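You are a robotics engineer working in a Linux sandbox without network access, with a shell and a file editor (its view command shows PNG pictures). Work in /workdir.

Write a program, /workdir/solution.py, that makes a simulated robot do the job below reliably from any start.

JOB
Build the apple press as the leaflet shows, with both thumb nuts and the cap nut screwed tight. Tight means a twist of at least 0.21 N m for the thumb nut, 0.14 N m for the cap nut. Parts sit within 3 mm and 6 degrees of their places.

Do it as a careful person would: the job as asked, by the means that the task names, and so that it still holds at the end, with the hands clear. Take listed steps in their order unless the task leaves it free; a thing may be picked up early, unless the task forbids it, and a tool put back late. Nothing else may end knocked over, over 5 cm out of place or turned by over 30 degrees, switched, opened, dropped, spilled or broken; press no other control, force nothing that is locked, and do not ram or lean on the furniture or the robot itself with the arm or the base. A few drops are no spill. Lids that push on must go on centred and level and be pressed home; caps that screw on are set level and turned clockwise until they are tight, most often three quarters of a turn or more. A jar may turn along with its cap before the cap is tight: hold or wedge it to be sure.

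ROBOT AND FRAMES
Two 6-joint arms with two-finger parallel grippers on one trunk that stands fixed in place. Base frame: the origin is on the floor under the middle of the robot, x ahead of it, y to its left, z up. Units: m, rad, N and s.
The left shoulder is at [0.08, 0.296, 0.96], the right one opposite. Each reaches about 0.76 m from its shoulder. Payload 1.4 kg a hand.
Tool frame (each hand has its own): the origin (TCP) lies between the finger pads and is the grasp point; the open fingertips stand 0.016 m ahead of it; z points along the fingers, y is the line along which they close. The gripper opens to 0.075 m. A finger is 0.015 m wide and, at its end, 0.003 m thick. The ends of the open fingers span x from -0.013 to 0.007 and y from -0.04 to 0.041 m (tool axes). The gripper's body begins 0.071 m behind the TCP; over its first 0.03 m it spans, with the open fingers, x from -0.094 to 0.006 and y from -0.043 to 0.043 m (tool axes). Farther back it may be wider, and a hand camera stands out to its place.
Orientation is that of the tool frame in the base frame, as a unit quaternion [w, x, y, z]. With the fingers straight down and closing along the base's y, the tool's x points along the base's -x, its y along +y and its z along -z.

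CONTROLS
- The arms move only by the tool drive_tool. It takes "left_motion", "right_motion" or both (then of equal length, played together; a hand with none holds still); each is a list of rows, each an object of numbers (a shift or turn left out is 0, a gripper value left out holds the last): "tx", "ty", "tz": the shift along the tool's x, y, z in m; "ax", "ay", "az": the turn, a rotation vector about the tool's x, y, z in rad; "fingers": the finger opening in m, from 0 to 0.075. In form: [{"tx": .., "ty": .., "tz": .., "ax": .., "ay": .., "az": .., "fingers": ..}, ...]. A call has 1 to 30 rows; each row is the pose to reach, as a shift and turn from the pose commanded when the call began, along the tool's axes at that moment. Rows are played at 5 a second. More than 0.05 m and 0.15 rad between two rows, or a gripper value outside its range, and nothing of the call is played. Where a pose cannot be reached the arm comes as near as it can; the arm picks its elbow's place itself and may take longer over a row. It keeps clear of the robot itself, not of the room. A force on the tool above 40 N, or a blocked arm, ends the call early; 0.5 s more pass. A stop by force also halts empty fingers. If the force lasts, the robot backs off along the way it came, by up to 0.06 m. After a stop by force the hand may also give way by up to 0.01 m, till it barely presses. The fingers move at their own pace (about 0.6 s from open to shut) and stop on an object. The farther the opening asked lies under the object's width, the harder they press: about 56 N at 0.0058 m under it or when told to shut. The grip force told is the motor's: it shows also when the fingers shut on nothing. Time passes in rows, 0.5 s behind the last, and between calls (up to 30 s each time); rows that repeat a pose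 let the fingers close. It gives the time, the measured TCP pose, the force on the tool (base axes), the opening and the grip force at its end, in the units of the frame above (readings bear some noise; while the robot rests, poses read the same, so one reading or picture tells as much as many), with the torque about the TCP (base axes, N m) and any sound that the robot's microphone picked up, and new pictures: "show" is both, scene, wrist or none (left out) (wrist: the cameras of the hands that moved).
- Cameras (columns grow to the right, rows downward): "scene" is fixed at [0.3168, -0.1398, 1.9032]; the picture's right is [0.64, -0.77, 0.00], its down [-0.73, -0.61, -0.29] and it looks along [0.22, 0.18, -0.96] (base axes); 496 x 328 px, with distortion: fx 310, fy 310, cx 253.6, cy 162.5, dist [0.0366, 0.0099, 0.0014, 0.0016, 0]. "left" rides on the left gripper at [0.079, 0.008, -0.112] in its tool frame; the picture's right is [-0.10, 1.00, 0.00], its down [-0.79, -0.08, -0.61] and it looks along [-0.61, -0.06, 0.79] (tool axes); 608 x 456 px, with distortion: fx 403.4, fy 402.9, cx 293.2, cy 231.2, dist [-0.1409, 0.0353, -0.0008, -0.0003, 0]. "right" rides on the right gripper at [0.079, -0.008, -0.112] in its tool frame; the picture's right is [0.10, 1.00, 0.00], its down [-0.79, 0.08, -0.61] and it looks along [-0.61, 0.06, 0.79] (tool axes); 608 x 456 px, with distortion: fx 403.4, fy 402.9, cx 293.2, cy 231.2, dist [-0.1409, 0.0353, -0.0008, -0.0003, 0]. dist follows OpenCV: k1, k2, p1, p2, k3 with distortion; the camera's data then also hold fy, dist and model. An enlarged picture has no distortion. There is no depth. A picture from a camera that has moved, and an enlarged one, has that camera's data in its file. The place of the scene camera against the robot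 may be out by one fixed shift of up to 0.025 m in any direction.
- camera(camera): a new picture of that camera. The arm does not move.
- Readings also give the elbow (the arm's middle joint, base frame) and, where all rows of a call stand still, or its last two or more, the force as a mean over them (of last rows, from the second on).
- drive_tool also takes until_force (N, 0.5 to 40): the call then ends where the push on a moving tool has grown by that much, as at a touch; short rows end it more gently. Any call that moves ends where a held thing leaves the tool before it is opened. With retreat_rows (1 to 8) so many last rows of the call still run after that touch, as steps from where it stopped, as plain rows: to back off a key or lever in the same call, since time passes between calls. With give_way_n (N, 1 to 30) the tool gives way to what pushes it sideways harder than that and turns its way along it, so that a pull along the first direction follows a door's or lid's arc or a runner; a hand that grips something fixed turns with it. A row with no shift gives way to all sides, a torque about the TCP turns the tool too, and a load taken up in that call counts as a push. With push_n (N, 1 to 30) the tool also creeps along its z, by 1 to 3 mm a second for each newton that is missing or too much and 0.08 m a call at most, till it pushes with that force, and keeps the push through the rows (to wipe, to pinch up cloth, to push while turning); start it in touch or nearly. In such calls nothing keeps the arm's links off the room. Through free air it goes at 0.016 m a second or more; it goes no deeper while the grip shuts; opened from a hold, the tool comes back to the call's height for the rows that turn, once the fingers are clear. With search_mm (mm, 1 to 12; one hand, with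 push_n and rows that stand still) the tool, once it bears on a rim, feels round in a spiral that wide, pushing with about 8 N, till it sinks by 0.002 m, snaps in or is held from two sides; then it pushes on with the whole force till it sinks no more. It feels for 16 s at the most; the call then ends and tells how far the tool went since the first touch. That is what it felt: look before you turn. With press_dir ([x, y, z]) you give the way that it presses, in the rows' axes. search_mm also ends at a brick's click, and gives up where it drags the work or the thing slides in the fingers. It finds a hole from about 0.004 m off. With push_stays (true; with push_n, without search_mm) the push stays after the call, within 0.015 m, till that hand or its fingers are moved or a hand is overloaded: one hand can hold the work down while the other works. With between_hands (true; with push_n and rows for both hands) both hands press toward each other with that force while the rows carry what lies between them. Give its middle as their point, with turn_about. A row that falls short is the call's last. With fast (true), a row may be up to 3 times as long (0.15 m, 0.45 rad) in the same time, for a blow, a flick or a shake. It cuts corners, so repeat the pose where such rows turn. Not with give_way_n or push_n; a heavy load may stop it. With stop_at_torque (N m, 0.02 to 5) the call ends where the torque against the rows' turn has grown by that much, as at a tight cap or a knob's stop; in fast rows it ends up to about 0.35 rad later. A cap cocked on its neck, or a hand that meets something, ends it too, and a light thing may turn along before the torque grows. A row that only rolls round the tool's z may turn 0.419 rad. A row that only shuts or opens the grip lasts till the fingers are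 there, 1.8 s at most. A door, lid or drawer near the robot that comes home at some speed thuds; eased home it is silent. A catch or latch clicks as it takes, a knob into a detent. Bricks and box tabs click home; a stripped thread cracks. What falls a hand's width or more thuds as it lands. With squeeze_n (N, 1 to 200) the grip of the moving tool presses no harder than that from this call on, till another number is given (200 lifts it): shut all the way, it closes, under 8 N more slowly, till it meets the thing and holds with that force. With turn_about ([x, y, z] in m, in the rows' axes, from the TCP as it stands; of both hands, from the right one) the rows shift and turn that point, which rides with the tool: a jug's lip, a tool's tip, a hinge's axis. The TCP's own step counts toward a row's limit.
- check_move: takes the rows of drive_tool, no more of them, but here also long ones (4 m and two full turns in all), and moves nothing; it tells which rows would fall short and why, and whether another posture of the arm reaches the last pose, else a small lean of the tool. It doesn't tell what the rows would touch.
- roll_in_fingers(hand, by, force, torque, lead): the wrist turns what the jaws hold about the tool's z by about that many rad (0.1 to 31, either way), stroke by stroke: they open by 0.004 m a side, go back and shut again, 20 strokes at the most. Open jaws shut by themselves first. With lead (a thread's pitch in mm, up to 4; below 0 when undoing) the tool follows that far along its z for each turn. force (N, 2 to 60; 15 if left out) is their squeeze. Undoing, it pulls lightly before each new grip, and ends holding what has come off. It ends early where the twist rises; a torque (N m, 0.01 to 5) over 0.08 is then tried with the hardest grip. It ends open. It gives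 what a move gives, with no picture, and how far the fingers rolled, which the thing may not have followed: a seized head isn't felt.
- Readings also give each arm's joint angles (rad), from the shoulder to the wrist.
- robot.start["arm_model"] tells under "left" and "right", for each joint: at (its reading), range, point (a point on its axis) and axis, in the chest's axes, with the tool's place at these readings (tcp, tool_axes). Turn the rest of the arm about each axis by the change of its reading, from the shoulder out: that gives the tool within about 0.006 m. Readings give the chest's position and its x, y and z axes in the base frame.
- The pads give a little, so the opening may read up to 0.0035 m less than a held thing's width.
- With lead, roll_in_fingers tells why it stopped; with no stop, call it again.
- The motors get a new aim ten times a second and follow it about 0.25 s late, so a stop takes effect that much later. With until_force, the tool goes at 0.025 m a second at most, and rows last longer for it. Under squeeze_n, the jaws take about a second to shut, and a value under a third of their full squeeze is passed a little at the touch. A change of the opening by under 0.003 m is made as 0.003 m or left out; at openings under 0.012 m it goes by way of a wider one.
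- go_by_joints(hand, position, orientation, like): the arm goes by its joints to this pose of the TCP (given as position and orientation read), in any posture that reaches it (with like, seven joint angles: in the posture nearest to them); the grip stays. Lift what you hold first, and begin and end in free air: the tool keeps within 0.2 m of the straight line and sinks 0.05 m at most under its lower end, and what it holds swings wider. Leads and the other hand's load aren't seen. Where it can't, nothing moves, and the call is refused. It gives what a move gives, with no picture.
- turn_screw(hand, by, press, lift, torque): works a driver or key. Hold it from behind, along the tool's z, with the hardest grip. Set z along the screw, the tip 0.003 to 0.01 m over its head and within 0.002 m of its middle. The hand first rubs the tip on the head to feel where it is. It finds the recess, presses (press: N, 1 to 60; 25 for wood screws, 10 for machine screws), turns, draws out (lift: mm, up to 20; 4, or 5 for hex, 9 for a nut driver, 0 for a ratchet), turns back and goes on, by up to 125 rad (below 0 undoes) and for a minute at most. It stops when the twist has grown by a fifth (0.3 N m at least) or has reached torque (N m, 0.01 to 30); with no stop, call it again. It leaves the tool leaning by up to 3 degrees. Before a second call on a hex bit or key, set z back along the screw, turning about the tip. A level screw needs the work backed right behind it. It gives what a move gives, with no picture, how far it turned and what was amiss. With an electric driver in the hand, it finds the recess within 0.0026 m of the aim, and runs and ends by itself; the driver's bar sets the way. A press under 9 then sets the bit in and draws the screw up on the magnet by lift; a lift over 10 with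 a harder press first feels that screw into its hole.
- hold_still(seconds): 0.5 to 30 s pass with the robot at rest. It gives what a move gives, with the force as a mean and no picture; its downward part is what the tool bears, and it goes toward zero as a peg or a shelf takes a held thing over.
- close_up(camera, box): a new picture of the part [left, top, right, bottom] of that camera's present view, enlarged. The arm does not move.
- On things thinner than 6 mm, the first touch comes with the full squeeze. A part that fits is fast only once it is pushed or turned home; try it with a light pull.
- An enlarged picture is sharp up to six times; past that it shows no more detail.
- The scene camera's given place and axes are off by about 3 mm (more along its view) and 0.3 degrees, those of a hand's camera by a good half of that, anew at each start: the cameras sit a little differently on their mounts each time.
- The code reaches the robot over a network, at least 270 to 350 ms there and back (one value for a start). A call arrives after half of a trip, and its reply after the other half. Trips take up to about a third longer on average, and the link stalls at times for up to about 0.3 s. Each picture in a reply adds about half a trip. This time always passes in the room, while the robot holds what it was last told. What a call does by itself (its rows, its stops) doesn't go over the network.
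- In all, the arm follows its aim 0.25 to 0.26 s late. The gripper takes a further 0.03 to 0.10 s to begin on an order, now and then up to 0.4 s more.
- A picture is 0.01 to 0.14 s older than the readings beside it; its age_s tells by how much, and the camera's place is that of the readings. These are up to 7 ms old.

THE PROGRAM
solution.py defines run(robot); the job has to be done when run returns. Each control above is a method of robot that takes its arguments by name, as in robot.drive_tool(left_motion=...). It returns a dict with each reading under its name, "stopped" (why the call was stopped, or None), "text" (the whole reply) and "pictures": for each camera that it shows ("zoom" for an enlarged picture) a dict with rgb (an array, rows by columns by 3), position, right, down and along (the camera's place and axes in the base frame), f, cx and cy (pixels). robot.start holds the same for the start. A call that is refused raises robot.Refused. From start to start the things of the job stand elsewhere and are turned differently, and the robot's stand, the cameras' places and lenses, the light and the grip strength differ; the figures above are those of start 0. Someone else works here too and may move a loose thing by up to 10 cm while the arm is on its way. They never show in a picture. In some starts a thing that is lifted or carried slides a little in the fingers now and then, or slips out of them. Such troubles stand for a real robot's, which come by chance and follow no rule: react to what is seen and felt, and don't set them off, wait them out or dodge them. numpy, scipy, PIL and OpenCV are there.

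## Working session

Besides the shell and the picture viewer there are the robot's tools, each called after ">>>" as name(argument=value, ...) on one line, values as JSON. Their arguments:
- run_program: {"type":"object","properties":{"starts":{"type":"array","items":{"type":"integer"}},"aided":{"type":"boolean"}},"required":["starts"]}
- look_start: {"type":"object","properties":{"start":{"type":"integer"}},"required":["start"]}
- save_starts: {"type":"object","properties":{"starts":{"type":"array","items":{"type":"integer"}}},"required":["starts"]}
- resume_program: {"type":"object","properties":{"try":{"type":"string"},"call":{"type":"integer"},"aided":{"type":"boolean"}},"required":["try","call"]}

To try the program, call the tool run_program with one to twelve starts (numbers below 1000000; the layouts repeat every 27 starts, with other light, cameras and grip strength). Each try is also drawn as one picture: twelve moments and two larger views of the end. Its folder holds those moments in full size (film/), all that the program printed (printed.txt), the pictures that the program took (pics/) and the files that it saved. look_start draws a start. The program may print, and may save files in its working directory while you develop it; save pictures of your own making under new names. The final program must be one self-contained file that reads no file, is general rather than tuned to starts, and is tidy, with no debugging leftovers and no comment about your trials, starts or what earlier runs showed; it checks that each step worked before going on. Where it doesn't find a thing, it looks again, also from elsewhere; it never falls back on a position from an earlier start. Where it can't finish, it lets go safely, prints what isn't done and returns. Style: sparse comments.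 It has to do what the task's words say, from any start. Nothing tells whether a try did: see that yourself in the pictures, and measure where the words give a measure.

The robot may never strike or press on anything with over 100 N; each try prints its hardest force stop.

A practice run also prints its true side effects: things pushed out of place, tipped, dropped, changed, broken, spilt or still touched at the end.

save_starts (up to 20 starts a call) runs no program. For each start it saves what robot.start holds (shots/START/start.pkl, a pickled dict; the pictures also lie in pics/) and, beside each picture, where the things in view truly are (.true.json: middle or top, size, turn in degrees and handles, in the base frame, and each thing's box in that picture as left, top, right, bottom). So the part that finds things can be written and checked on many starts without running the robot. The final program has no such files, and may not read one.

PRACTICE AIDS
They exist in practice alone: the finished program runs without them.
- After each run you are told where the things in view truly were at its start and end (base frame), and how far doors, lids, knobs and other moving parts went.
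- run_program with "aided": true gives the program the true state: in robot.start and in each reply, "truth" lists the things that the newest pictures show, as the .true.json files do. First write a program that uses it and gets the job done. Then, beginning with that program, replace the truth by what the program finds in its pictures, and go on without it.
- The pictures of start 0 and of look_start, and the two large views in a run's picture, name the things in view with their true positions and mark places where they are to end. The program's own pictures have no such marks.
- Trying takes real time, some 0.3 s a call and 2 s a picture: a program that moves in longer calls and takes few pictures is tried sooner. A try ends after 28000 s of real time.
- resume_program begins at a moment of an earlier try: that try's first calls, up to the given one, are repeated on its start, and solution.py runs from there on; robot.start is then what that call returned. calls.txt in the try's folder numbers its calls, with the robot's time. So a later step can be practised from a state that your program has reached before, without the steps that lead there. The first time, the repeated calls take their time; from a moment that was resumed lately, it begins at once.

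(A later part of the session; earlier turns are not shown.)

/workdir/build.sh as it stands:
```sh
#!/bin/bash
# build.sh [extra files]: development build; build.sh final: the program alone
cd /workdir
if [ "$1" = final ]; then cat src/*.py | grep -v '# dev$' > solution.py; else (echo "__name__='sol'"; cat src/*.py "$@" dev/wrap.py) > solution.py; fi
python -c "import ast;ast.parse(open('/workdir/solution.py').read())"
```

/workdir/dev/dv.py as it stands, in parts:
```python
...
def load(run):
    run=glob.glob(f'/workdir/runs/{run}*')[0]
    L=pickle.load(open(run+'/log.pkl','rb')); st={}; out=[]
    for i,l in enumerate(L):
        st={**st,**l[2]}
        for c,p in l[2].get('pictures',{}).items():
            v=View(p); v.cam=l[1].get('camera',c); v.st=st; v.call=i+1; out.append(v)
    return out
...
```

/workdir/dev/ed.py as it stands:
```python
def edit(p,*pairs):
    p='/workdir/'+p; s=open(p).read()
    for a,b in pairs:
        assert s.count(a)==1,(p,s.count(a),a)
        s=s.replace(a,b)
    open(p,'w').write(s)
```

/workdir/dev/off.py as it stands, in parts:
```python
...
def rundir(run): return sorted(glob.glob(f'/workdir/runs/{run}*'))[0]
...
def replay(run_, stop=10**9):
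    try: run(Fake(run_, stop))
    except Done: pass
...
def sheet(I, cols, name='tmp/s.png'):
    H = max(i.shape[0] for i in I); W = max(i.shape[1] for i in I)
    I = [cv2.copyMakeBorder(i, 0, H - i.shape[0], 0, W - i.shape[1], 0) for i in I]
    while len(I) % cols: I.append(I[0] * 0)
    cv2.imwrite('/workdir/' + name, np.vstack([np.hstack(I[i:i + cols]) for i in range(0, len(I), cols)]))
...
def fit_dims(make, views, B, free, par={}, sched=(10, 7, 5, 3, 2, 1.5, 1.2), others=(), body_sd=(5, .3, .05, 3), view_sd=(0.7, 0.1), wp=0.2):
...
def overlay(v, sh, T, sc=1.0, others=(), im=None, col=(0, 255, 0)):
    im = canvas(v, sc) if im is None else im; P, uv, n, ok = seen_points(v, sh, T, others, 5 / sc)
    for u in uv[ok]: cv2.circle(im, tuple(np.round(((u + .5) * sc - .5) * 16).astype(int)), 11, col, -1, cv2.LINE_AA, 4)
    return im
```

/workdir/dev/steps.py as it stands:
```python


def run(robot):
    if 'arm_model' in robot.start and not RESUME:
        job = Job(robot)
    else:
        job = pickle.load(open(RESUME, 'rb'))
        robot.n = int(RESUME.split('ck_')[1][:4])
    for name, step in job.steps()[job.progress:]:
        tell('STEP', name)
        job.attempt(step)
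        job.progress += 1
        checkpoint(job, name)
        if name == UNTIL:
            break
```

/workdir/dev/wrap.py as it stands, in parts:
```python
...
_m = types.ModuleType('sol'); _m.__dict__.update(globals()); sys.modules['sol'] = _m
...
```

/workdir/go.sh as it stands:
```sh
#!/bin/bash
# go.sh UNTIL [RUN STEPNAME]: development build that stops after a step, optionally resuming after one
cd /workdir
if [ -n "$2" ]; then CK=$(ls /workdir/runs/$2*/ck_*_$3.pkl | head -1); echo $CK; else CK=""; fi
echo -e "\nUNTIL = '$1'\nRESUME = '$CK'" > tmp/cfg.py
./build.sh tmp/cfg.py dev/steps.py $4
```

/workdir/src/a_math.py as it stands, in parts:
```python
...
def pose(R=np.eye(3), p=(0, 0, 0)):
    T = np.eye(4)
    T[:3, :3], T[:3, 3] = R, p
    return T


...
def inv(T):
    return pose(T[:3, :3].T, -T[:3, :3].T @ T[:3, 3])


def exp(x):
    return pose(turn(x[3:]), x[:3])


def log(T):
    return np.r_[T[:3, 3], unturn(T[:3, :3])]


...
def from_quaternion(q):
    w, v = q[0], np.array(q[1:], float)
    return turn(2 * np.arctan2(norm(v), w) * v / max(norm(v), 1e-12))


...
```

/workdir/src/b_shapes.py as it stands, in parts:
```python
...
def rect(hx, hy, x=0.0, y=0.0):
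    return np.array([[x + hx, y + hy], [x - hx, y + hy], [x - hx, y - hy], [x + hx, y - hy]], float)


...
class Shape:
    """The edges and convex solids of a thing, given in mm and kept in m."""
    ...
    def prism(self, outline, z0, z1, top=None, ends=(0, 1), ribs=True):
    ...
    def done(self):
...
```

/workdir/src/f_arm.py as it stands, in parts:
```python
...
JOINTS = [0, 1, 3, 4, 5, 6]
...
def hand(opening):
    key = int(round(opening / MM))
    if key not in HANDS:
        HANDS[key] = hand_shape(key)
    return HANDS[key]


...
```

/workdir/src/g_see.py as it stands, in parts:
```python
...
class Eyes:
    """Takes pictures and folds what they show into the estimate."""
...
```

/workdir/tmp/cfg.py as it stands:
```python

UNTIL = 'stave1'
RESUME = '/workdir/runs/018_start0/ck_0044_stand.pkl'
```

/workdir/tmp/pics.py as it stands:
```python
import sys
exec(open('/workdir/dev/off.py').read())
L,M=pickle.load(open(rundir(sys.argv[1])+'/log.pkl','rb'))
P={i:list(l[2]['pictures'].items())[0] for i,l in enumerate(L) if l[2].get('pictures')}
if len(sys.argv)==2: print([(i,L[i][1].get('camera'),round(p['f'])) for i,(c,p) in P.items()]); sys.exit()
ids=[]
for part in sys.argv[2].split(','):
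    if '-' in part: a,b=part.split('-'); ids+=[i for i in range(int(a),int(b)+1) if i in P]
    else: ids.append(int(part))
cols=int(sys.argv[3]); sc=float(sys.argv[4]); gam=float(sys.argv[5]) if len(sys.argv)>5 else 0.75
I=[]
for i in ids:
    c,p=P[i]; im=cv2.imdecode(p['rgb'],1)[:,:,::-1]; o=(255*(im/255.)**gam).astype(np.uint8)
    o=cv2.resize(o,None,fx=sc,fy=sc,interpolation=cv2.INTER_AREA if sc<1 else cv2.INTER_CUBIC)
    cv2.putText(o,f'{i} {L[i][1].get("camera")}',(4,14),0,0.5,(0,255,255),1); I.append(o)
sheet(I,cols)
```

```bash
cd /workdir && cut -d' ' -f3- runs/020_start0/notes.txt | sed 's/  */ /g'; echo; cut -d' ' -f3- runs/020_start9/notes.txt | sed 's/  */ /g' | sed -n '1,21p;43,76p'
```

```text
big moved [99.8 64.2 97.4 96.9 93.2 80.8] lead [ 8. 22.1 16.2 18.6 12. 10.3]
wait moved [0.7 2. 2.6 2.3 1. 0.2] lead [ 7.3 20.1 13.7 16.4 11. 10.2]
inc2 moved [0.5 0.1 0.5 0.4 1. 2.3] lead [ 8.8 22. 15.1 18. 12. 9.9]
inc2 moved [1.8 1.3 0.6 0.9 2.4 2.9] lead [ 9.1 22.7 16.5 19.1 11.6 9. ]
inc2 moved [4.3 5.5 5.7 6.9 7.6 2.8] lead [ 6.8 19.2 12.9 14.2 6. 8.2]
inc2 moved [ 0.2 0.3 0.3 -0. 0.1 0.1] lead [ 8.6 20.9 14.5 16.2 7.9 10.1]
inc2 moved [5.4 0.9 1.4 3. 3.5 7.7] lead [ 5.2 22. 15.1 15.2 6.4 4.4]
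inc2 moved [ 0.6 0.4 0.4 -0.1 0.4 0.5] lead [ 6.6 23.6 16.7 17.2 8.1 5.9]
inc2 moved [ 1.3 0.4 -1.2 -1.8 0.8 1. ] lead [ 7.4 25.2 19.9 21. 9.3 6.9]
inc2 moved [-0.6 5.7 5.3 4.6 -1.3 3.6] lead [10. 21.5 16.6 18.4 12.5 5.3]
inc2 moved [1.6 0.8 2.7 1.8 1. 1.3] lead [10.4 22.8 15.8 18.6 13.5 6. ]
inc2 moved [ 6.7 6.5 8. 7.2 10.3 2.2] lead [ 5.6 18.3 9.8 13.4 5.2 5.9]
inc2 moved [ 0.6 0.8 0.2 -0. -1.4 1. ] lead [ 7.1 19.5 11.7 15.4 8.6 6.9]
inc2 moved [ 1.9 0.1 0.1 -0.3 1.2 1.5] lead [ 7.1 21.4 13.6 17.7 9.4 7.3]
inc5 moved [ 3.8 2.5 0.7 -0.6 5.1 8.2] lead [ 8.3 23.9 17.9 23.3 9.3 4.1]
inc5 moved [ 6.7 11.9 15.2 15.9 4.7 3. ] lead [ 6.6 17. 7.7 12.4 9.6 6.2]
inc5 moved [ 1.9 0.4 0. -0.7 2.6 5.2] lead [ 9.6 21.6 12.7 18.1 11.9 5.9]
inc5 moved [10.5 8.1 6.1 6.2 11.9 4.5] lead [ 4.1 18.6 11.5 16.9 5. 6.4]
inc10 moved [ 8.2 7.4 5.7 8.7 6.4 12.7] lead [ 6. 21.2 15.8 18.2 8.6 3.7]
inc10 moved [ 7.3 12.2 11.6 11.3 3.6 10.1] lead [ 8.7 19. 14.2 16.9 15.1 3.6]
inc10 moved [13.2 4.9 6.5 5.8 15.8 8.4] lead [ 5.5 24.1 17.7 21.1 9.3 5.2]
big moved [-88.8 -61.2 -60.1 -61.2 -84.7 -85.6] lead [ -5.6 -14.7 -22.3 -17.8 -6. -9.1]
wait moved [-0.3 -0.6 -1.4 -0.8 -0.2 -0.3] lead [ -5.3 -14.1 -20.9 -17. -5.8 -8.9]
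inc2 moved [ 0. 0.8 0.9 1.9 0.6 -0.3] lead [ -7.3 -16.9 -23.8 -20.9 -8.4 -10.6]
inc2 moved [-0.1 0.6 0.2 -0.4 -0.1 -0.1] lead [ -9.2 -19.5 -25.9 -22.5 -10.4 -12.5]
inc2 moved [-5.3 -3.5 -3.8 -7.7 -7.6 -7.9] lead [ -6. -18. -24.2 -16.8 -4.8 -6.5]
inc2 moved [-1.8 0.1 -0.3 -0.2 -1.1 -1.4] lead [ -6.2 -20.1 -25.9 -18.6 -5.7 -7.1]
inc2 moved [-0.3 -0.6 -1. -0.4 -0.2 -0.3] lead [ -7.9 -21.5 -26.9 -20.3 -7.5 -8.9]
inc2 moved [-0.6 -8.5 -5.9 -8.2 0.3 0.5] lead [ -9.3 -14.9 -23. -14.1 -9.8 -11.4]
inc2 moved [-1.4 -0.6 -1.4 -0.7 -0.8 -1.1] lead [ -9.9 -16.3 -23.6 -15.4 -11. -12.3]
inc2 moved [-1. -0. 0.1 2. 0.6 0.7] lead [-10.9 -18.3 -25.6 -19.4 -13.6 -15. ]
inc2 moved [-4.4 -6.3 -8.4 -9.6 -6.9 -7.4] lead [ -8.4 -14. -19.3 -11.8 -8.7 -9.5]
inc2 moved [-1.7 0.1 -1. -1. -1. -1.4] lead [ -8.7 -16.1 -20.3 -12.8 -9.6 -10.1]
inc2 moved [-1.7 0. 0.4 0.6 -1. -1.4] lead [ -9. -18.1 -22.7 -15.4 -10.6 -10.7]
inc2 moved [-0.3 -0.6 -1.4 -0.8 -0.2 -0.2] lead [-10.6 -19.5 -23.3 -16.6 -12.4 -12.5]
inc5 moved [-4.3 -8.4 -5.7 -6. -1.9 -4.8] lead [-11.3 -16.1 -22.6 -15.6 -15.5 -12.7]
inc5 moved [-5.6 -6.8 -6.6 -7.9 -5.6 -9.1] lead [-10.7 -14.3 -20.9 -12.7 -14.9 -8.6]
inc5 moved [-4. -0.4 -0. 0.8 -2.4 -3.3] lead [-11.7 -18.9 -25.9 -18.5 -17.6 -10.3]
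inc5 moved [-5.3 -7.5 -9.6 -9.7 -7.1 -8.4] lead [-11.4 -16.4 -21.3 -13.7 -15.4 -7. ]
inc10 moved [-14.3 -9.1 -7.9 -8.9 -15. -8.2] lead [ -7. -17.3 -23.4 -14.9 -10.4 -8.8]
inc10 moved [ -6.7 -5.9 -3.6 -5.9 -5.8 -10.3] lead [-10.3 -21.4 -29.8 -19. -14.6 -8.5]
inc10 moved [-12.5 -14.5 -15.2 -12.1 -17.2 -10.4] lead [ -7.8 -16.9 -24.6 -16.9 -7.4 -8. ]
60/2 moved [58.5 32.6 29.4 32.9 55.5 55.7] lead [ 3.6 20.5 16. 20.2 7.1 6.2]
60/2 moved [-57.1 -31.5 -28.1 -32. -50.5 -55.9] lead [ -9.2 -18. -25.9 -17.8 -12.4 -7.9]
60/2 moved [59.1 33.6 38.3 39.8 51.1 55.6] lead [ 1.7 18.4 5.8 12.3 6.6 6.5]
60/2 moved [-60. -33.3 -36.5 -37.5 -51.1 -48.4] lead [ -8.3 -18.3 -27.7 -20.2 -12.3 -15.2]
60/4 moved [56.3 32.9 31.5 33.9 47.1 45.9] lead [ 5.4 18.8 10.7 16. 10.6 8.9]
60/4 moved [-55. -32. -30.6 -34.1 -48.1 -50.4] lead [ -9.6 -19.2 -28.6 -19.9 -11.3 -10.7]
60/4 moved [56.9 32.5 32.3 38.8 50.4 51.4] lead [ 3.4 18.3 9.1 11.3 8.2 8. ]
60/4 moved [-55.2 -33.1 -34.5 -40.5 -48.9 -48.1] lead [-11.4 -18.7 -26.4 -18.2 -12.8 -14. ]
60/8 moved [56.7 32.6 34.7 40.4 52.8 52.5] lead [ 1.9 18.7 8.8 11.4 4.3 3.6]
60/8 moved [-58.7 -31.2 -29.3 -35.5 -58.2 -61.5] lead [ -9.4 -20.1 -31.9 -23.2 -7.5 -4.9]
60/8 moved [57.6 31. 31.1 37.6 57.6 60.6] lead [ 3. 18.9 7. 9.3 4.9 4.4]
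60/8 moved [-56.8 -28.1 -30. -36.2 -53.6 -59. ] lead [-10.3 -23. -32.9 -24.5 -11.4 -6.6]
60/16 moved [54.6 25.7 26.2 29.5 48.8 59.2] lead [ 5.1 21.3 10.9 16. 9.7 4.3]
60/16 moved [-54.6 -34. -39.5 -42.9 -49. -51.8] lead [-10.3 -14.8 -19.6 -11.1 -11.3 -13.9]
60/16 moved [56. 33.9 37.3 43. 49.7 50.3] lead [ 3.7 21.3 13.1 15.9 9. 5.8]
60/16 moved [-55.4 -31.8 -31.8 -37.7 -48.3 -48.2] lead [-10.9 -16.8 -25. -16.3 -12.7 -16. ]
60/4 h0 moved [54.8 37.4 36.6 33.3 44.3 40.9] lead [ 4.3 15.8 8.4 20.4 13. 13.1]
60/4 h0 moved [-51.8 -35.8 -34.3 -27.5 -36.3 -36.8] lead [-13.9 -18.3 -27.3 -22.1 -20.7 -20.1]
60/4 h0 moved [53.8 30.5 28.1 28.3 39.9 43.7] lead [ 2.3 21.1 14.5 19.5 9.4 6.1]
60/4 h0 moved [-55. -26.6 -22.9 -20.8 -39.7 -41.2] lead [-12.7 -22.2 -32.6 -29.7 -20.9 -22.7]
60/4 h5 moved [53.2 30.6 31.9 30.3 40.5 47. ] lead [ 4.2 17.2 5.5 10. 8.6 0.3]
60/4 h5 moved [-52.6 -34.3 -35.2 -39.5 -46.3 -56.7] lead [-13.2 -18.5 -29.2 -20.5 -15.1 -13.1]
60/4 h5 moved [52.9 34.4 38.7 43.4 44. 55.6] lead [ 3.9 17.1 2.1 6.1 10.8 1.3]
60/4 h5 moved [-54.4 -34.4 -39.1 -45.1 -46.6 -54.1] lead [-11.8 -18.6 -28.8 -18.8 -12.6 -14.5]
loop moved [ 14.4 -10.1 -8. -3.1 7. 12.9] lead [ 3.8 21.5 9.2 14.3 10.5 2.6]
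loop moved [ 1.1 4.3 1.6 2.5 -2.6 -0.8] lead [ 2.7 17.2 7.6 11.7 13.1 3.4]
loop moved [1.2 0.2 4.7 4.3 9.7 2.4] lead [ 1.5 17.1 2.9 7.4 3.4 1. ]
loop1 moved [-1.4 2.3 1. 2.1 -5.7 -6.3] lead [ 3.9 15.8 2.9 6.3 10.1 8.3]
loop1 moved [ 4.6 0.3 -1.4 -1.7 8.6 8.6] lead [ 0.2 16.4 5.3 9. 2.5 0.7]
loop-1 moved [-4.9 2.5 2.5 -0.4 -6.3 -0.9] lead [ 4.1 12.9 1.8 8.4 7.8 0.6]
loop-1 moved [-2.6 -7.4 -7.8 -3.6 -6.7 -8.7] lead [ 5.8 19.3 8.6 11. 13.5 8.3]
loop-1 moved [3.4 2.1 3.8 1.9 9.1 4.7] lead [ 1.3 16.3 3.8 8. 3.4 2.5]
loop3 moved [ 0.4 -1.5 -2.8 -0.9 -2.8 -2.8] lead [ 3.9 20.8 9.6 12. 9.2 8.4]
loop-3 moved [-4.2 -3.2 -3.8 -5.9 -5.1 0. ] lead [ 5.1 20.9 10.4 14.8 11.3 5.3]

big moved [104.4 66.8 75.5 108.7 100.8 84.6] lead [ 4.5 20.7 12.7 14.1 6.9 6.2]
wait moved [0.4 0.1 0.5 0.3 0.3 0.3] lead [ 4.1 20.6 12.3 13.8 6.6 5.9]
inc2 moved [ 0.2 0.3 0.3 -0. 0.1 0.1] lead [ 5.9 22.3 13.9 15.8 8.5 7.8]
inc2 moved [ 2.2 0.8 0.8 -0.3 1.4 1.8] lead [ 5.7 23.5 15.1 18. 9.1 8. ]
inc2 moved [ 0.4 0.1 0.1 -0.1 0.3 0.3] lead [ 7.3 25.4 17. 20.1 10.8 9.7]
inc2 moved [1.5 5.2 4.1 4.8 4.2 3.3] lead [ 7.8 22.2 14.9 17.2 8.7 8.4]
inc2 moved [ 1.7 -0.1 -0.6 -0.7 1.1 1.4] lead [ 8. 24.4 17.5 19.9 9.5 9.1]
inc2 moved [ 1.2 -0.5 -1.4 -1. 0.7 0.9] lead [ 8.8 26.9 20.9 22.9 10.8 10.2]
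inc2 moved [2.2 4.9 1.6 3.2 2.9 4.4] lead [ 8.6 24. 21.2 21.7 9.9 7.8]
inc2 moved [ 2.6 -0.5 -0.8 -1.2 4.1 3.3] lead [ 8. 26.5 24. 24.9 7.8 6.5]
inc2 moved [ 1.7 0.4 -1.2 -1.8 1.1 1.3] lead [ 8.4 28.1 27.2 28.7 8.7 7.2]
inc2 moved [2.9 8. 7.7 7.8 3.4 2.6] lead [ 7.5 22.1 21.5 22.9 7.3 6.6]
inc2 moved [4.5 0.1 1.5 0.9 2.9 3.5] lead [ 5. 24. 21.9 24. 6.4 5.1]
inc2 moved [ 0.5 1.4 4.9 1.7 -0.3 0.8] lead [ 6.5 24.6 19. 24.3 8.8 6.3]
inc5 moved [3.9 3.4 1. 2.5 5.9 5.4] lead [ 7.6 26.2 23. 26.9 7.9 5.9]
inc5 moved [ 4.6 12.6 13. 9.6 3.5 5.7] lead [ 8. 18.7 15. 22.2 9.3 5.1]
inc5 moved [2.5 3.3 1.5 4.6 1.9 0.8] lead [10.5 20.3 18.5 22.6 12.4 9.4]
inc5 moved [7.6 3.4 6. 8.2 6.7 8.3] lead [ 7.9 21.9 17.6 19.5 10.7 6.1]
inc10 moved [4.8 7.6 7.1 8.4 7.3 2.7] lead [13.2 24.3 20.4 21.1 13.4 13.4]
inc10 moved [-0.2 -1. -1.9 -2.7 -0.8 0.3] lead [23.4 35.3 32.3 33.7 24.2 23.1]
inc10 moved [0.2 0.3 0.7 0.4 0.1 0.1] lead [33.2 45. 41.6 43.4 34.1 33. ]
60/2 moved [50.6 35.9 42.4 49.4 39.4 52.9] lead [30.8 48.1 39.9 39.3 34.6 37.4]
60/2 moved [-52.6 -32.9 -33.2 -39.2 -39.7 -48.4] lead [13.4 11. 3.1 8.4 4.3 15.8]
60/2 moved [55.1 32.3 29. 29.6 46.8 53.4] lead [28.3 48.7 44.1 48.8 27.5 32.3]
60/2 moved [-55.2 -28.2 -24.6 -29.3 -45.7 -56.4] lead [13.5 7. -1.3 8.1 3.1 18.7]
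60/4 moved [55.7 24.4 19.3 25.3 46.1 59.4] lead [27.7 52.6 49.4 52.8 27.1 29.3]
60/4 moved [-52.9 -27.6 -27. -31.9 -45.5 -58.6] lead [10.6 10.2 6.4 14.6 2.6 18. ]
60/4 moved [49.3 33.7 34. 33.6 41.6 56.3] lead [31.2 46.5 42.4 51. 30.9 31.7]
60/4 moved [-51.9 -39.1 -42.7 -39.2 -42.9 -55.9] lead [13.1 15.6 15.1 20.2 3.8 17.6]
60/8 moved [54.4 36.4 40.7 42. 43.6 53.6] lead [28.7 49.2 44.4 48.2 30.2 34. ]
60/8 moved [-50.3 -26.7 -25.9 -31.2 -41.2 -54.9] lead [ 9. 5.8 0.4 9.4 1.3 18.9]
60/8 moved [53.1 30.3 29.5 29.2 47.6 53.6] lead [25.9 45.5 40.9 50.2 23.7 35.2]
60/8 moved [-54.2 -31.5 -32.8 -33. -48.1 -52.5] lead [10.1 7. 3.6 13.1 1.8 17.7]
60/16 moved [50.8 32.3 37.5 42. 44.3 52.2] lead [29.2 44.8 36.1 41.1 27.6 35.5]
60/16 moved [-51. -34.2 -38.6 -39.2 -43.3 -50.6] lead [10.2 9. 4.7 10.3 0.9 16.2]
60/16 moved [53.5 32.1 36.2 34. 46.2 55. ] lead [26.7 46.9 38.5 46.3 24.7 31.2]
60/16 moved [-51.4 -36.8 -43.8 -43.5 -43.9 -50.9] lead [ 8.1 13.7 12.3 19.8 -1.4 12.1]
60/4 h0 moved [51.8 37. 37.1 35.7 38.7 42.4] lead [26.2 46.7 45.2 54.1 29.9 39.7]
60/4 h0 moved [-51. -33. -30.2 -27.1 -35. -36.6] lead [ 7.2 9.7 5.4 11.2 -5. 6.3]
60/4 h0 moved [50. 37. 36.5 32.1 35.6 43.6] lead [27.2 42.8 38.9 49.1 29.3 32.8]
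60/4 h0 moved [-53.9 -33.2 -30.5 -27.3 -39.2 -46.4] lead [11.1 6. -0.6 6.4 -1.5 9.2]
60/4 h5 moved [53.3 34. 34.7 33.3 44.2 46.1] lead [27.8 42. 34.7 43.1 24.3 33.1]
60/4 h5 moved [-50.9 -40.4 -47.5 -47.7 -47.6 -52.7] lead [ 8.7 12.3 12.2 20.8 1.9 15.8]
60/4 h5 moved [51.9 38.5 43.2 43.8 45.2 52.5] lead [26.8 43.8 39. 47. 26.7 33.3]
60/4 h5 moved [-52.6 -38.9 -42.4 -42.6 -45.6 -53.1] lead [ 9.5 12.7 11.5 19.6 2.3 16.4]
loop moved [12.3 -8.3 -6.6 -5.4 8.4 14.6] lead [27.1 51. 48.1 55. 23.9 31.8]
loop moved [-1.4 -2.3 1.3 1.8 -1.8 -2.9] lead [28.5 53.3 46.7 53.2 25.8 34.7]
loop moved [ 3. 2.8 3.5 2.3 1. -1.4] lead [25.6 50.4 43.2 50.9 24.8 36.2]
loop1 moved [-0.9 0.1 -2.5 1.9 0.9 6.9] lead [27.4 51.3 46.7 50.1 24.9 30.3]
loop1 moved [1.7 2.8 5.6 4.7 3.2 0.3] lead [26.7 49.5 42. 46.4 22.6 31. ]
loop-1 moved [-2.5 -2. -3. -2.3 -4.9 -5.1] lead [28.2 50.5 44. 47.7 26.5 35.1]
loop-1 moved [-1.6 1.3 0.5 -0.4 -3.3 -2.7] lead [28.8 48.2 42.5 47.1 28.8 36.8]
loop-1 moved [-0.3 -2.6 -1. -0.3 -1.2 -1.9] lead [28.1 49.8 42.5 46.4 29. 37.7]
loop3 moved [ 3.8 1.7 -0.7 0.4 9. 9.1] lead [27.3 51.1 46.2 49. 23. 31.5]
loop-3 moved [-2.4 -1. 0.3 -2. -5.3 -4.8] lead [26.7 49. 42.9 47.9 25.3 33.3]
```

```bash
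cd /workdir && cat > tmp/r3.py <<'E'
exec(open('/workdir/dev/off.py').read())
L,M=pickle.load(open(rundir('020_start9')+'/log.pkl','rb'))
for i in (20,21,22): print(L[i][1]); print(L[i][2]['text'][:900]); print({k:v for k,v in L[i][2].items() if k not in('text','truth','pictures')})
L,M=pickle.load(open(rundir('020_start0')+'/log.pkl','rb'))
C=None; last=None
for i,(n,kw,r,_) in enumerate(L):
    T=pose(from_quaternion(r['left_orientation']),r['left_position'])
    if C is None: C=T; continue
    row=kw['left_motion'][-1]; d=np.array([row[k] for k in ('tx','ty','tz','ax','ay','az')]); C=C@exp(d)
    q=np.array(r['left_joint angles'])[JOINTS]*1e3
    if last is not None and (i<24 or i>66): print(i,'cmd',np.round(d*1e3,1),'lead',np.round(log(inv(T)@C)*1e3,1),'dq',q-last)
    last=q
E
python tmp/r3.py | sed 's/  */ /g'
```

```text
{'left_motion': [{'tx': -0.00010702621710523275, 'ty': -0.0012824203968478803, 'tz': -0.0009406924004984329, 'ax': -0.0004522665707551519, 'ay': -0.005826079690663697, 'az': -0.002412230843438662}, {'tx': -0.00020889907636745253, 'ty': -0.002559864607886944, 'tz': -0.0018869901085637741, 'ax': -0.0008555466346536563, 'ay': -0.011659959209204982, 'az': -0.004869239647024832}, {'tx': -0.00020889907636745253, 'ty': -0.002559864607886944, 'tz': -0.0018869901085637741, 'ax': -0.0008555466346536563, 'ay': -0.011659959209204982, 'az': -0.004869239647024832}, {'tx': -0.00020889907636745253, 'ty': -0.002559864607886944, 'tz': -0.0018869901085637741, 'ax': -0.0008555466346536563, 'ay': -0.011659959209204982, 'az': -0.004869239647024832}]}
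time_s: 34.8
left_position: [0.4005, 0.0837, 1.0058]
left_orientation: [0.364, 0.166, 0.915, -0.059]
left_contact_force: [5.9, -3.0, 3.4]
left_mean force: [6.66, -3.03, 3.0]
left_wrist_torque: [0.07, 0.08, -0.1]
left_grip_width: 0.0751
left_grasp_force: 0.1
left_joint angles: [0.625, 0.01, 0.0, 1.848, 0.548, 1.766, 0.192]
left_elbow: [0.0779, 0.2869, 1.2237]
right_position: [0.2695, -0.0292, 0.9986]
right_orientation: [-0.001, -0.007, 1.0, 0.007]
right_contact_force: [-0.2, 0.7, 0.1]
right_mean force: [0.25, -0.06, -0.32]
right_wrist_torque: [0.0, 0.01, -0.01]
right_grip_width: 0.0751
right_grasp_force: 0.1
right_joint angles: [0.815, 0.386, 0.0, 1.292, 1.457, 1.56, 0.799]
right_elbow: [0.142, -0.2128, 1.2049]
left joints allow a turn about the tool's z of: [0.0, -1.92]
chest position: [-0.0002, 0.0001, 0.96]
chest axes: [[1.0, 0.0, 0.0], [0.0, 1.0, 0.0], [0.0, 0.0, 1.0]]
{'stopped': None, 'time_s': 34.8, 'left_position': [0.4005, 0.0837, 1.0058], 'left_orientation': [0.364, 0.166, 0.915, -0.059], 'left_contact_force': [5.9, -3.0, 3.4], 'left_mean force': [6.66, -3.03, 3.0], 'left_wrist_torque': [0.07, 0.08, -0.1], 'left_grip_width': 0.0751, 'left_grasp_force': 0.1, 'left_joint angles': [0.625, 0.01, 0.0, 1.848, 0.548, 1.766, 0.192], 'left_elbow': [0.0779, 0.2869, 1.2237], 'right_position': [0.2695, -0.0292, 0.9986], 'right_orientation': [-0.001, -0.007, 1.0, 0.007], 'right_contact_force': [-0.2, 0.7, 0.1], 'right_mean force': [0.25, -0.06, -0.32], 'right_wrist_torque': [0.0, 0.01, -0.01], 'right_grip_width': 0.0751, 'right_grasp_force': 0.1, 'right_joint angles': [0.815, 0.386, 0.0, 1.292, 1.457, 1.56, 0.799], 'right_elbow': [0.142, -0.2128, 1.2049], "left joints allow a turn about the tool's z of": [0.0, -1.92], 'chest position': [-0.0002, 0.0001, 0.96], 'chest axes':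 [[1.0, 0.0, 0.0], [0.0, 1.0, 0.0], [0.0, 0.0, 1.0]]}
{'left_motion': [{'tx': -0.0001016129698804824, 'ty': -0.0012720624389167129, 'tz': -0.0009518026175885097, 'ax': -0.000354622457712589, 'ay': -0.005840895255629239, 'az': -0.0025021926083307984}, {'tx': -0.0001981425059118802, 'ty': -0.002538970684426392, 'tz': -0.0019091998940842514, 'ax': -0.0006604352446143655, 'ay': -0.011688299007407013, 'az': -0.005049396585782924}, {'tx': -0.0001981425059118802, 'ty': -0.002538970684426392, 'tz': -0.0019091998940842514, 'ax': -0.0006604352446143655, 'ay': -0.011688299007407013, 'az': -0.005049396585782924}, {'tx': -0.0001981425059118802, 'ty': -0.002538970684426392, 'tz': -0.0019091998940842514, 'ax': -0.0006604352446143655, 'ay': -0.011688299007407013, 'az': -0.005049396585782924}]}
time_s: 36.2
left_position: [0.4004, 0.0837, 1.0058]
left_orientation: [0.363, 0.166, 0.915, -0.059]
left_contact_force: [6.1, -3.4, 3.2]
left_wrist_torque: [0.1, 0.13, -0.1]
left_grip_width: 0.0751
left_grasp_force: 0.1
left_joint angles: [0.625, 0.01, 0.0, 1.848, 0.548, 1.766, 0.192]
left_elbow: [0.0779, 0.2869, 1.2237]
left hand out of reach, approached as far as the arm can: row 2 (row 2: the arm would meet the other arm; short by 0.003 m and 0.017 rad)
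right_position: [0.2695, -0.0292, 0.9986]
right_orientation: [-0.001, -0.007, 1.0, 0.007]
right_contact_force: [-0.1, 1.5, 0.0]
right_wrist_torque: [-0.01, 0.01, -0.01]
right_grip_width: 0.0751
right_grasp_force: 0.1
right_joint angles: [0.815, 0.386, 0.0, 1.292, 1.457, 1.56, 0.799]
right_elbow: [0.142, -0.2128, 1.2049]
left joints allow a turn about the tool's z of: [0.0, -1.92]
chest position: [-0.0002, 0.0001, 0.96]
chest axes: [[1
{'stopped': None, 'time_s': 36.2, 'left_position': [0.4004, 0.0837, 1.0058], 'left_orientation': [0.363, 0.166, 0.915, -0.059], 'left_contact_force': [6.1, -3.4, 3.2], 'left_wrist_torque': [0.1, 0.13, -0.1], 'left_grip_width': 0.0751, 'left_grasp_force': 0.1, 'left_joint angles': [0.625, 0.01, 0.0, 1.848, 0.548, 1.766, 0.192], 'left_elbow': [0.0779, 0.2869, 1.2237], 'left hand out of reach, approached as far as the arm can': 'row 2 (row 2: the arm would meet the other arm; short by 0.003 m and 0.017 rad)', 'right_position': [0.2695, -0.0292, 0.9986], 'right_orientation': [-0.001, -0.007, 1.0, 0.007], 'right_contact_force': [-0.1, 1.5, 0.0], 'right_wrist_torque': [-0.01, 0.01, -0.01], 'right_grip_width': 0.0751, 'right_grasp_force': 0.1, 'right_joint angles': [0.815, 0.386, 0.0, 1.292, 1.457, 1.56, 0.799], 'right_elbow': [0.142, -0.2128, 1.2049], "left joints allow a turn about the tool's z of": [0.0, -1.92], 'chest position': [-0.0002, 0.0001, 0.96], 'chest axes': [[1.0, 0.0, 0.0], [0.0, 1.0, 0.0], [0.0, 0.0, 1.0]]}
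{'left_motion': [{'tx': -9.632015476279676e-05, 'ty': -0.0012615178848774805, 'tz': -0.0009626936999038438, 'ax': -0.00025735149495706796, 'ay': -0.005853129918377186, 'az': -0.0025926143047876704}, {'tx': -0.00018763000239768735, 'ty': -0.0025177036694093574, 'tz': -0.001930968534074845, 'ax': -0.00046609995879449615, 'ay': -0.01171147994404511, 'az': -0.005230462683204071}, {'tx': -0.00018763000239768735, 'ty': -0.0025177036694093574, 'tz': -0.001930968534074845, 'ax': -0.00046609995879449615, 'ay': -0.01171147994404511, 'az': -0.005230462683204071}, {'tx': -0.00018763000239768735, 'ty': -0.0025177036694093574, 'tz': -0.001930968534074845, 'ax': -0.00046609995879449615, 'ay': -0.01171147994404511, 'az': -0.005230462683204071}]}
time_s: 37.6
left_position: [0.4003, 0.0837, 1.0057]
left_orientation: [0.363, 0.166, 0.915, -0.059]
left_contact_force: [5.5, -2.4, 2.9]
left_wrist_torque: [0.09, 0.11, -0.1]
left_grip_width: 0.0751
left_grasp_force: 0.0
left_joint angles: [0.625, 0.01, 0.0, 1.85, 0.548, 1.766, 0.192]
left_elbow: [0.0779, 0.2869, 1.2237]
left hand out of reach, approached as far as the arm can: row 2 (row 2: the arm would meet the other arm; short by 0.003 m and 0.017 rad)
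right_position: [0.2695, -0.0292, 0.9986]
right_orientation: [-0.001, -0.007, 1.0, 0.007]
right_contact_force: [1.6, 1.4, -0.7]
right_wrist_torque: [0.0, 0.0, 0.01]
right_grip_width: 0.0751
right_grasp_force: 0.0
right_joint angles: [0.815, 0.386, 0.0, 1.292, 1.457, 1.56, 0.799]
right_elbow: [0.142, -0.2128, 1.2049]
left joints allow a turn about the tool's z of: [0.0, -1.92]
chest position: [-0.0002, 0.0001, 0.96]
chest axes: [[1.0, 
{'stopped': None, 'time_s': 37.6, 'left_position': [0.4003, 0.0837, 1.0057], 'left_orientation': [0.363, 0.166, 0.915, -0.059], 'left_contact_force': [5.5, -2.4, 2.9], 'left_wrist_torque': [0.09, 0.11, -0.1], 'left_grip_width': 0.0751, 'left_grasp_force': 0.0, 'left_joint angles': [0.625, 0.01, 0.0, 1.85, 0.548, 1.766, 0.192], 'left_elbow': [0.0779, 0.2869, 1.2237], 'left hand out of reach, approached as far as the arm can': 'row 2 (row 2: the arm would meet the other arm; short by 0.003 m and 0.017 rad)', 'right_position': [0.2695, -0.0292, 0.9986], 'right_orientation': [-0.001, -0.007, 1.0, 0.007], 'right_contact_force': [1.6, 1.4, -0.7], 'right_wrist_torque': [0.0, 0.0, 0.01], 'right_grip_width': 0.0751, 'right_grasp_force': 0.0, 'right_joint angles': [0.815, 0.386, 0.0, 1.292, 1.457, 1.56, 0.799], 'right_elbow': [0.142, -0.2128, 1.2049], "left joints allow a turn about the tool's z of": [0.0, -1.92], 'chest position': [-0.0002, 0.0001, 0.96], 'chest axes': [[1.0, 0.0, 0.0], [0.0, 1.0, 0.0], [0.0, 0.0, 1.0]]}
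2 cmd [ -2.4 -27. -15.6 -29.9 -111.2 -29.7] lead [ -2.4 -1.4 -4.1 -3.3 -25.9 -7.7] dq [100. -63. 94. -95. 94. 81.]
3 cmd [0. 0. 0. 0. 0. 0.] lead [ -2.5 -1.4 -3.9 -2.9 -24. -7.8] dq [ 0. -4. 3. -3. 0. 1.]
4 cmd [-0. -0.5 -0.3 -0.4 -2.3 -0.8] lead [ -2.7 -1.8 -4.3 -2.7 -26.2 -6.7] dq [2. 0. 0. 0. 0. 0.]
5 cmd [-0. -0.5 -0.3 -0.4 -2.3 -0.8] lead [ -2.5 -1.8 -4.3 -2. -26.6 -5.8] dq [ 1. -1. 2. -2. 4. 4.]
6 cmd [-0. -0.5 -0.3 -0.4 -2.3 -0.8] lead [ -2. -1.8 -3.9 1.4 -21.1 -6.2] dq [ 4. -4. 4. -3. 7. 3.]
7 cmd [-0. -0.5 -0.3 -0.4 -2.3 -0.8] lead [ -2.2 -2.3 -4.2 1. -23.4 -7. ] dq [ 0. 0. 0. -2. 0. 0.]
8 cmd [-0. -0.5 -0.3 -0.4 -2.3 -0.8] lead [ -2. -0.9 -4.3 0.4 -22.6 -3.9] dq [ 5. -2. 1. -2. 3. 7.]
9 cmd [-0. -0.5 -0.3 -0.4 -2.3 -0.8] lead [ -2.2 -1.2 -4.6 0.1 -24.9 -4.7] dq [0. 0. 0. 0. 0. 0.]
10 cmd [-0. -0.5 -0.3 -0.4 -2.3 -0.8] lead [ -2.1 -1.4 -4.5 -0.3 -27.3 -5.5] dq [ 2. -1. 0. 0. 0. 2.]
11 cmd [-0. -0.5 -0.3 -0.3 -2.3 -0.8] lead [ -2. -1.9 -4. -2.2 -25. -1.5] dq [ 0. -6. 6. -3. 2. 4.]
12 cmd [-0. -0.5 -0.4 -0.3 -2.3 -0.8] lead [ -2.7 -1.9 -4.5 -2.5 -27.3 -2.3] dq [ 2. 0. 1. -2. 0. 1.]
13 cmd [-0. -0.5 -0.4 -0.3 -2.3 -0.8] lead [ -3. -1.5 -4. 2.1 -22.2 -5.3] dq [ 7. -7. 9. -7. 10. 2.]
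14 cmd [-0. -0.5 -0.4 -0.3 -2.3 -0.8] lead [ -3. -1.5 -4.1 -0.1 -24.2 -5.4] dq [1. 0. 0. 0. 2. 4.]
15 cmd [-0. -0.5 -0.4 -0.3 -2.3 -0.8] lead [ -3.1 -1.4 -4.3 -0.4 -26.5 -6.3] dq [2. 0. 0. 0. 0. 1.]
16 cmd [-0.1 -1.3 -0.9 -0.7 -5.8 -2.1] lead [ -3.1 -1.8 -4.4 1.4 -30.2 -3. ] dq [ 2. -3. 4. -2. 2. 6.]
17 cmd [-0.1 -1.3 -0.9 -0.7 -5.8 -2.2] lead [ -3.4 -1.2 -4. -1.2 -22.9 -5.2] dq [ 9. -11. 12. -14. 9. 5.]
18 cmd [-0.1 -1.3 -0.9 -0.6 -5.8 -2.2] lead [ -3.6 -2. -4.6 -0.4 -28.5 -3.7] dq [ 0. -1. 0. 0. 0. 2.]
19 cmd [-0.1 -1.3 -0.9 -0.6 -5.9 -2.3] lead [ -3.2 -1. -3.6 2.3 -24.1 -8. ] dq [10. -9. 8. -7. 14. 8.]
20 cmd [ -0.2 -2.5 -1.8 -1. -11.7 -4.7] lead [ -2.4 -0.8 -3.9 0.2 -24.5 -4.1] dq [ 9. -7. 6. -8. 3. 9.]
21 cmd [ -0.2 -2.5 -1.8 -0.8 -11.8 -4.9] lead [ -2.3 -0.9 -3.6 -4.3 -24. -1.8] dq [ 7. -12. 12. -11. 5. 12.]
22 cmd [ -0.2 -2.5 -1.9 -0.6 -11.8 -5.1] lead [ -3. -0.6 -4.4 0.7 -28.3 -7.3] dq [14. -5. 7. -7. 14. 7.]
23 cmd [ 2.5 25.5 17.7 15.2 116.2 42.4] lead [-1.8 1.3 0.9 1.2 10.9 6. ] dq [-89. 61. -61. 61. -82. -84.]
67 cmd [ 2.4 18.8 11. 23.1 77. 19.1] lead [-3.3 3. 1. 5.5 9.5 5.2] dq [-56. 35. -40. 45. -49. -53.]
68 cmd [ -1. -8.2 -4.5 -11.1 -32.4 -7.2] lead [ -4. 0.1 -5.1 -6.2 -27.3 -1.5] dq [14. 9. -5. 2. 9. 13.]
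69 cmd [0. 0. 0. 0. 0. 0.] lead [ -3.3 1. -4. -9.8 -22.2 -2.7] dq [ 1. -4. 0. -2. -2. -2.]
70 cmd [0. 0. 0. 0. 0. 0.] lead [ -4. -0. -4.9 -0.8 -21.7 -1.5] dq [ 0. 0. 5. -5. 7. 2.]
71 cmd [-0. -0.3 -0.2 -0.3 -1.1 -0.3] lead [ -3.5 -0.2 -4.5 -6.4 -19.9 -6.6] dq [ 0. -1. 0. -2. -3. -4.]
72 cmd [-0. -0.3 -0.2 -0.3 -1.1 -0.3] lead [ -3.3 0.4 -4.2 -0.7 -20.2 -2.2] dq [ 4. -4. 2. 0. 7. 7.]
73 cmd [0. 0.3 0.2 0.3 1.1 0.3] lead [ -3.8 -0.4 -3.7 -3.9 -20.1 1.2] dq [-4. 2. -2. 4. -7. -2.]
74 cmd [0. 0.3 0.2 0.3 1.1 0.3] lead [ -3.1 -0.3 -4.6 -8.6 -22.7 -5.2] dq [-3. 5. -5. 1. -5. -7.]
75 cmd [0. 0.3 0.2 0.3 1.1 0.3] lead [ -3.7 -0. -4.4 -1. -20.7 -3.1] dq [ 3. -2. 3. -1. 7. 4.]
76 cmd [-0.1 -0.8 -0.5 -1. -3.3 -0.8] lead [ -3.2 -0.3 -4.9 -5.1 -23.8 -7. ] dq [ 0. 0. -1. 0. -2. -4.]
77 cmd [0.1 0.8 0.5 1. 3.3 0.8] lead [ -3.6 -0.3 -4.7 -6.4 -26.3 -3.1] dq [-3. 4. -6. 7. -5. 0.]
```

```bash
cd /workdir && python tmp/pics.py 019 55,56,81,90,96,97 3 0.85
```

```text
Traceback (most recent call last):
  File "/workdir/tmp/pics.py", line 13, in <module>
    c,p=P[i]; im=cv2.imdecode(p['rgb'],1)[:,:,::-1]; o=(255*(im/255.)**gam).astype(np.uint8)
        ~^^^
KeyError: 55
```

```bash
cd /workdir && python - <<'E'
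exec(open('/workdir/dev/ed.py').read())
edit('tmp/pics.py',("P={i:list(l[2]['pictures'].items())[0] for i,l in enumerate(L) if l[2].get('pictures')}",
"off=int(open(rundir(sys.argv[1])+'/notes.txt').readline()[1:].split(']')[0]) if 'arm_model' not in L[0][2] else 0\nL=[(0,{},{})]*off+L\nP={i:list(l[2]['pictures'].items())[0] for i,l in enumerate(L) if l[2].get('pictures')}"))
E
python tmp/pics.py 019 55,56,81,90,96,97 3 0.85
```

```text
Traceback (most recent call last):
  File "/workdir/tmp/pics.py", line 15, in <module>
    c,p=P[i]; im=cv2.imdecode(p['rgb'],1)[:,:,::-1]; o=(255*(im/255.)**gam).astype(np.uint8)
        ~^^^
KeyError: 55
```

```bash
cd /workdir && python - <<'E'
exec(open('/workdir/dev/ed.py').read())
edit('tmp/pics.py',(" if 'arm_model' not in L[0][2] else 0",""))
E
python tmp/pics.py 019 55,56,81,90,96,97 3 0.85; python -c "
import pickle
L,M=pickle.load(open('runs/019_start0/log.pkl','rb')); print(L[0][2].keys())"
```

```text
dict_keys(['stopped', 'text', 'time_s', 'left_position', 'left_orientation', 'left_contact_force', 'left_wrist_torque', 'left_grip_width', 'left_grasp_force', 'left_joint angles', 'left_elbow', 'right_position', 'right_orientation', 'right_contact_force', 'right_wrist_torque', 'right_grip_width', 'right_grasp_force', 'right_joint angles', 'right_elbow', 'chest position', 'chest axes', 'taken', 'pictures', 'arm_model'])
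```

View /workdir/tmp/s.png

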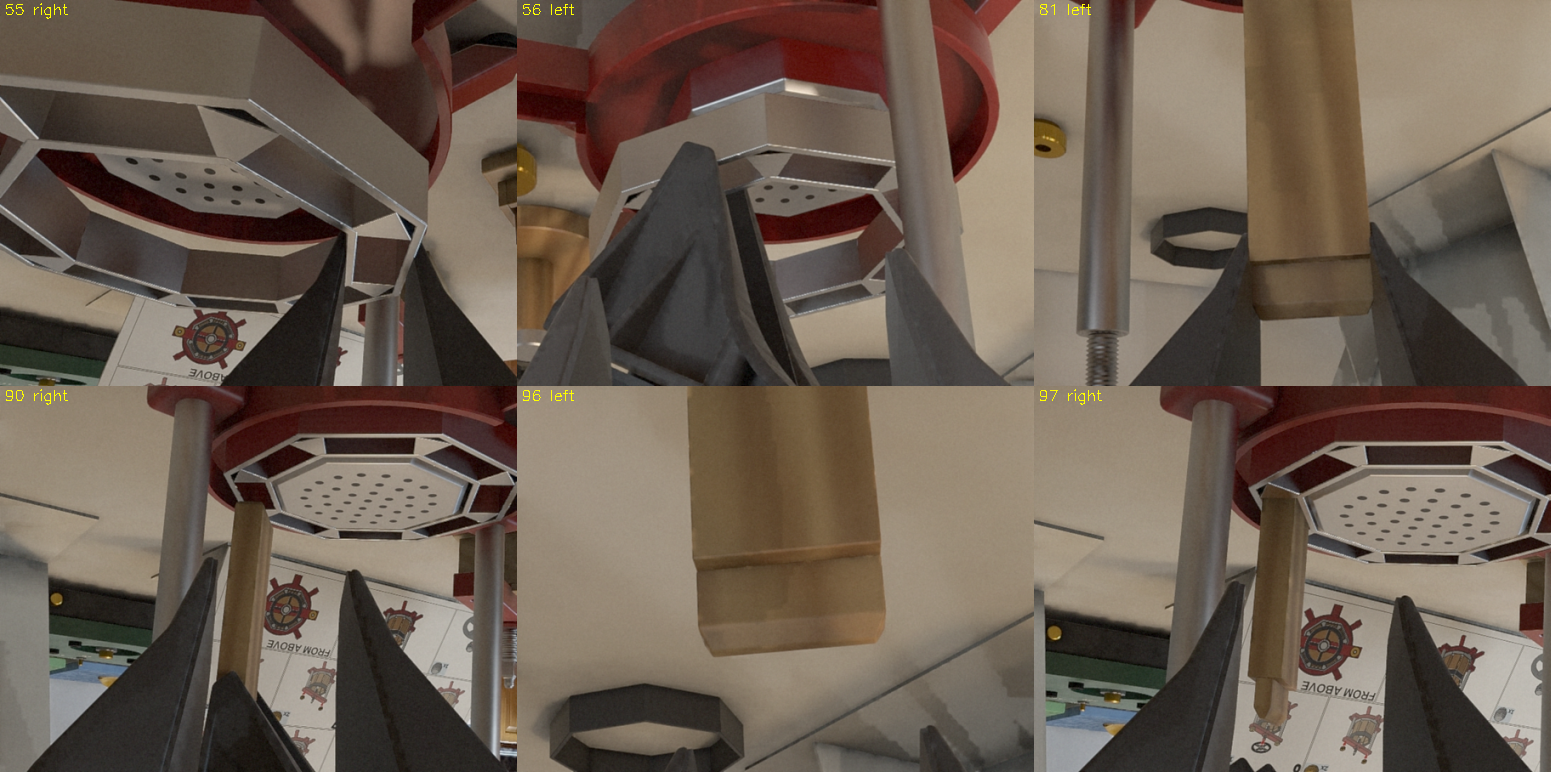

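```bash
cd /workdir && cat > tmp/r4.py <<'E'
exec(open('/workdir/dev/off.py').read())
L,M=pickle.load(open(rundir('019')+'/log.pkl','rb'))
I=[]
for i,box in ((82,(220,100,380,260)),(85,(210,90,370,250)),(90,(210,70,370,230))):
    im=cv2.imdecode(L[i-44][2]['pictures']['zoom']['rgb'],1)[:,:,::-1]
    im=(255*(im/255.)**0.7).astype(np.uint8)[box[1]:box[3],box[0]:box[2]]
    I.append(cv2.resize(im[::-1,::-1],None,fx=3.2,fy=3.2,interpolation=cv2.INTER_CUBIC))
sheet(I,3)
E
python tmp/r4.py
```

```text
(no output)
```

View /workdir/tmp/s.png

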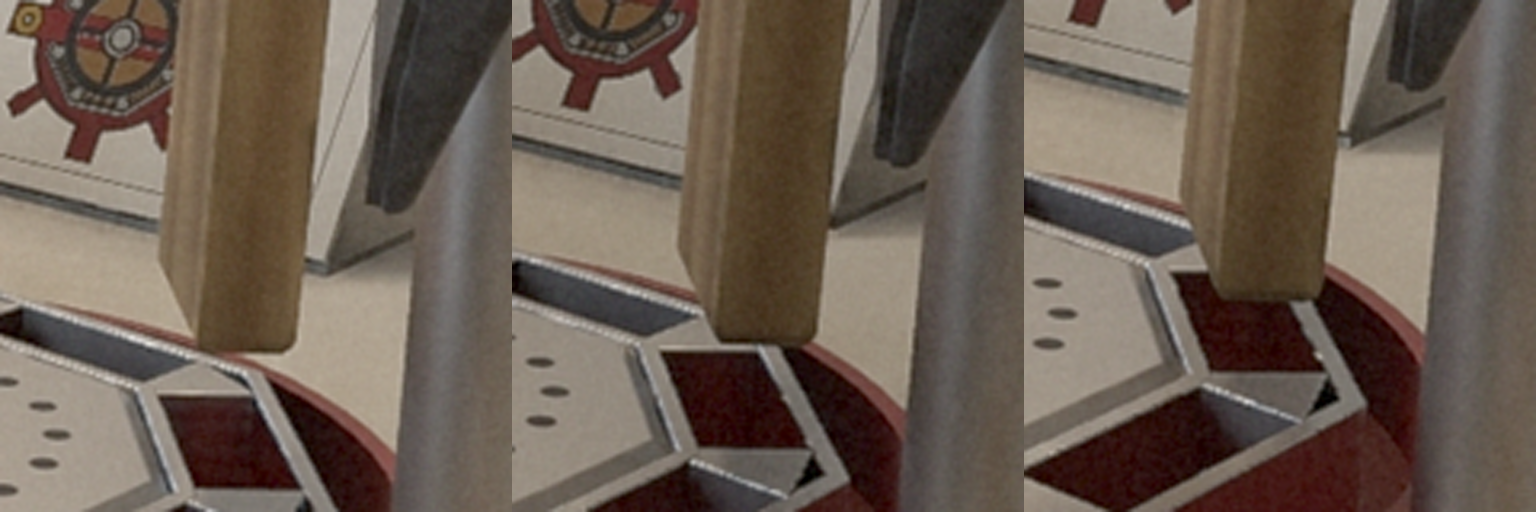

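```bash
cd /workdir && ls runs/019_start0; ./go.sh stave1 018_start0 stand >/dev/null; cat > tmp/r5.py <<'E'
exec(open('/workdir/dev/off.py').read())
os.chdir('/workdir/tmp')
V={}; B={}; old=Eyes.shoot
def shoot(self, camera, *a, **k):
    v = old(self, camera, *a, **k); arm = camera.parent; v.T = camera.T.copy(); v.hand = [(a.hand.shape, a.T.copy()) for a in self.world.arms]; V[_m.ROBOT.n] = v
    return v
Eyes.shoot=shoot
def HOOK(w,v,b,m):
    v.T=v.camera.T.copy(); v.hand = [(a.hand.shape, a.T.copy()) for a in w.arms]
    if b.name=='stave': B[_m.ROBOT.n]=b.T.copy()
with contextlib.redirect_stdout(io.StringIO()): replay('019')
def stave2(t=7, w=17.4, sh=94.5, tt=3.5, ch=106.3, ct=1.3, cw=15.3, h=110, z0=0, c=1.2, cz=1.2):
    s = Shape()
    s.prism(rect(t-c, w-c), z0, z0+cz, rect(t,w), ends=(0,), ribs=False)
    s.prism(rect(t, w), z0+cz, sh, ends=(1,))
    s.prism(rect(tt, w), sh, ch, ends=(1,))
    s.prism(rect(tt, w), ch, h, rect(ct, cw), ends=(1,), ribs=False)
    return s.done()
I=[]
for a,b in ((81,82),(84,85),(89,90)):
    par,Ts,_=fit_dims(stave2,[V[a],V[b]],B[b],['z0','c','cz','t','w'],body_sd=(2,2,1,1),view_sd=(0.5,0.05),sched=(5,3,2,1.5,1.2))
    im=overlay(V[b],stave2(**par),Ts[1],2.0); I.append(im[150:900,350:800])
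sheet(I,3)
E
python tmp/r5.py
```

```text
calls.txt
ck_0071_ring.pkl
ck_0097_stave1.pkl
film
film.png
log.pkl
notes.txt
pics
printed.txt
solution.py
z0=0.30(1.09) c=1.23(1.57) cz=1.20(2.24) t=6.73(0.17) w=17.71(0.13) inl 0.83 body [-1.1, -0.1, -0.6, -0.1, -1.3, -0.7]
z0=0.33(1.05) c=1.40(1.51) cz=1.20(2.24) t=6.79(0.16) w=17.69(0.13) inl 0.83 body [0.4, -0.2, -0.3, -0.1, -1.7, 0.3]
z0=0.38(1.01) c=0.82(1.24) cz=1.20(2.24) t=6.94(0.15) w=17.50(0.13) inl 0.82 body [0.8, -0.1, -0.3, -0.1, -1.4, 0.4]
```

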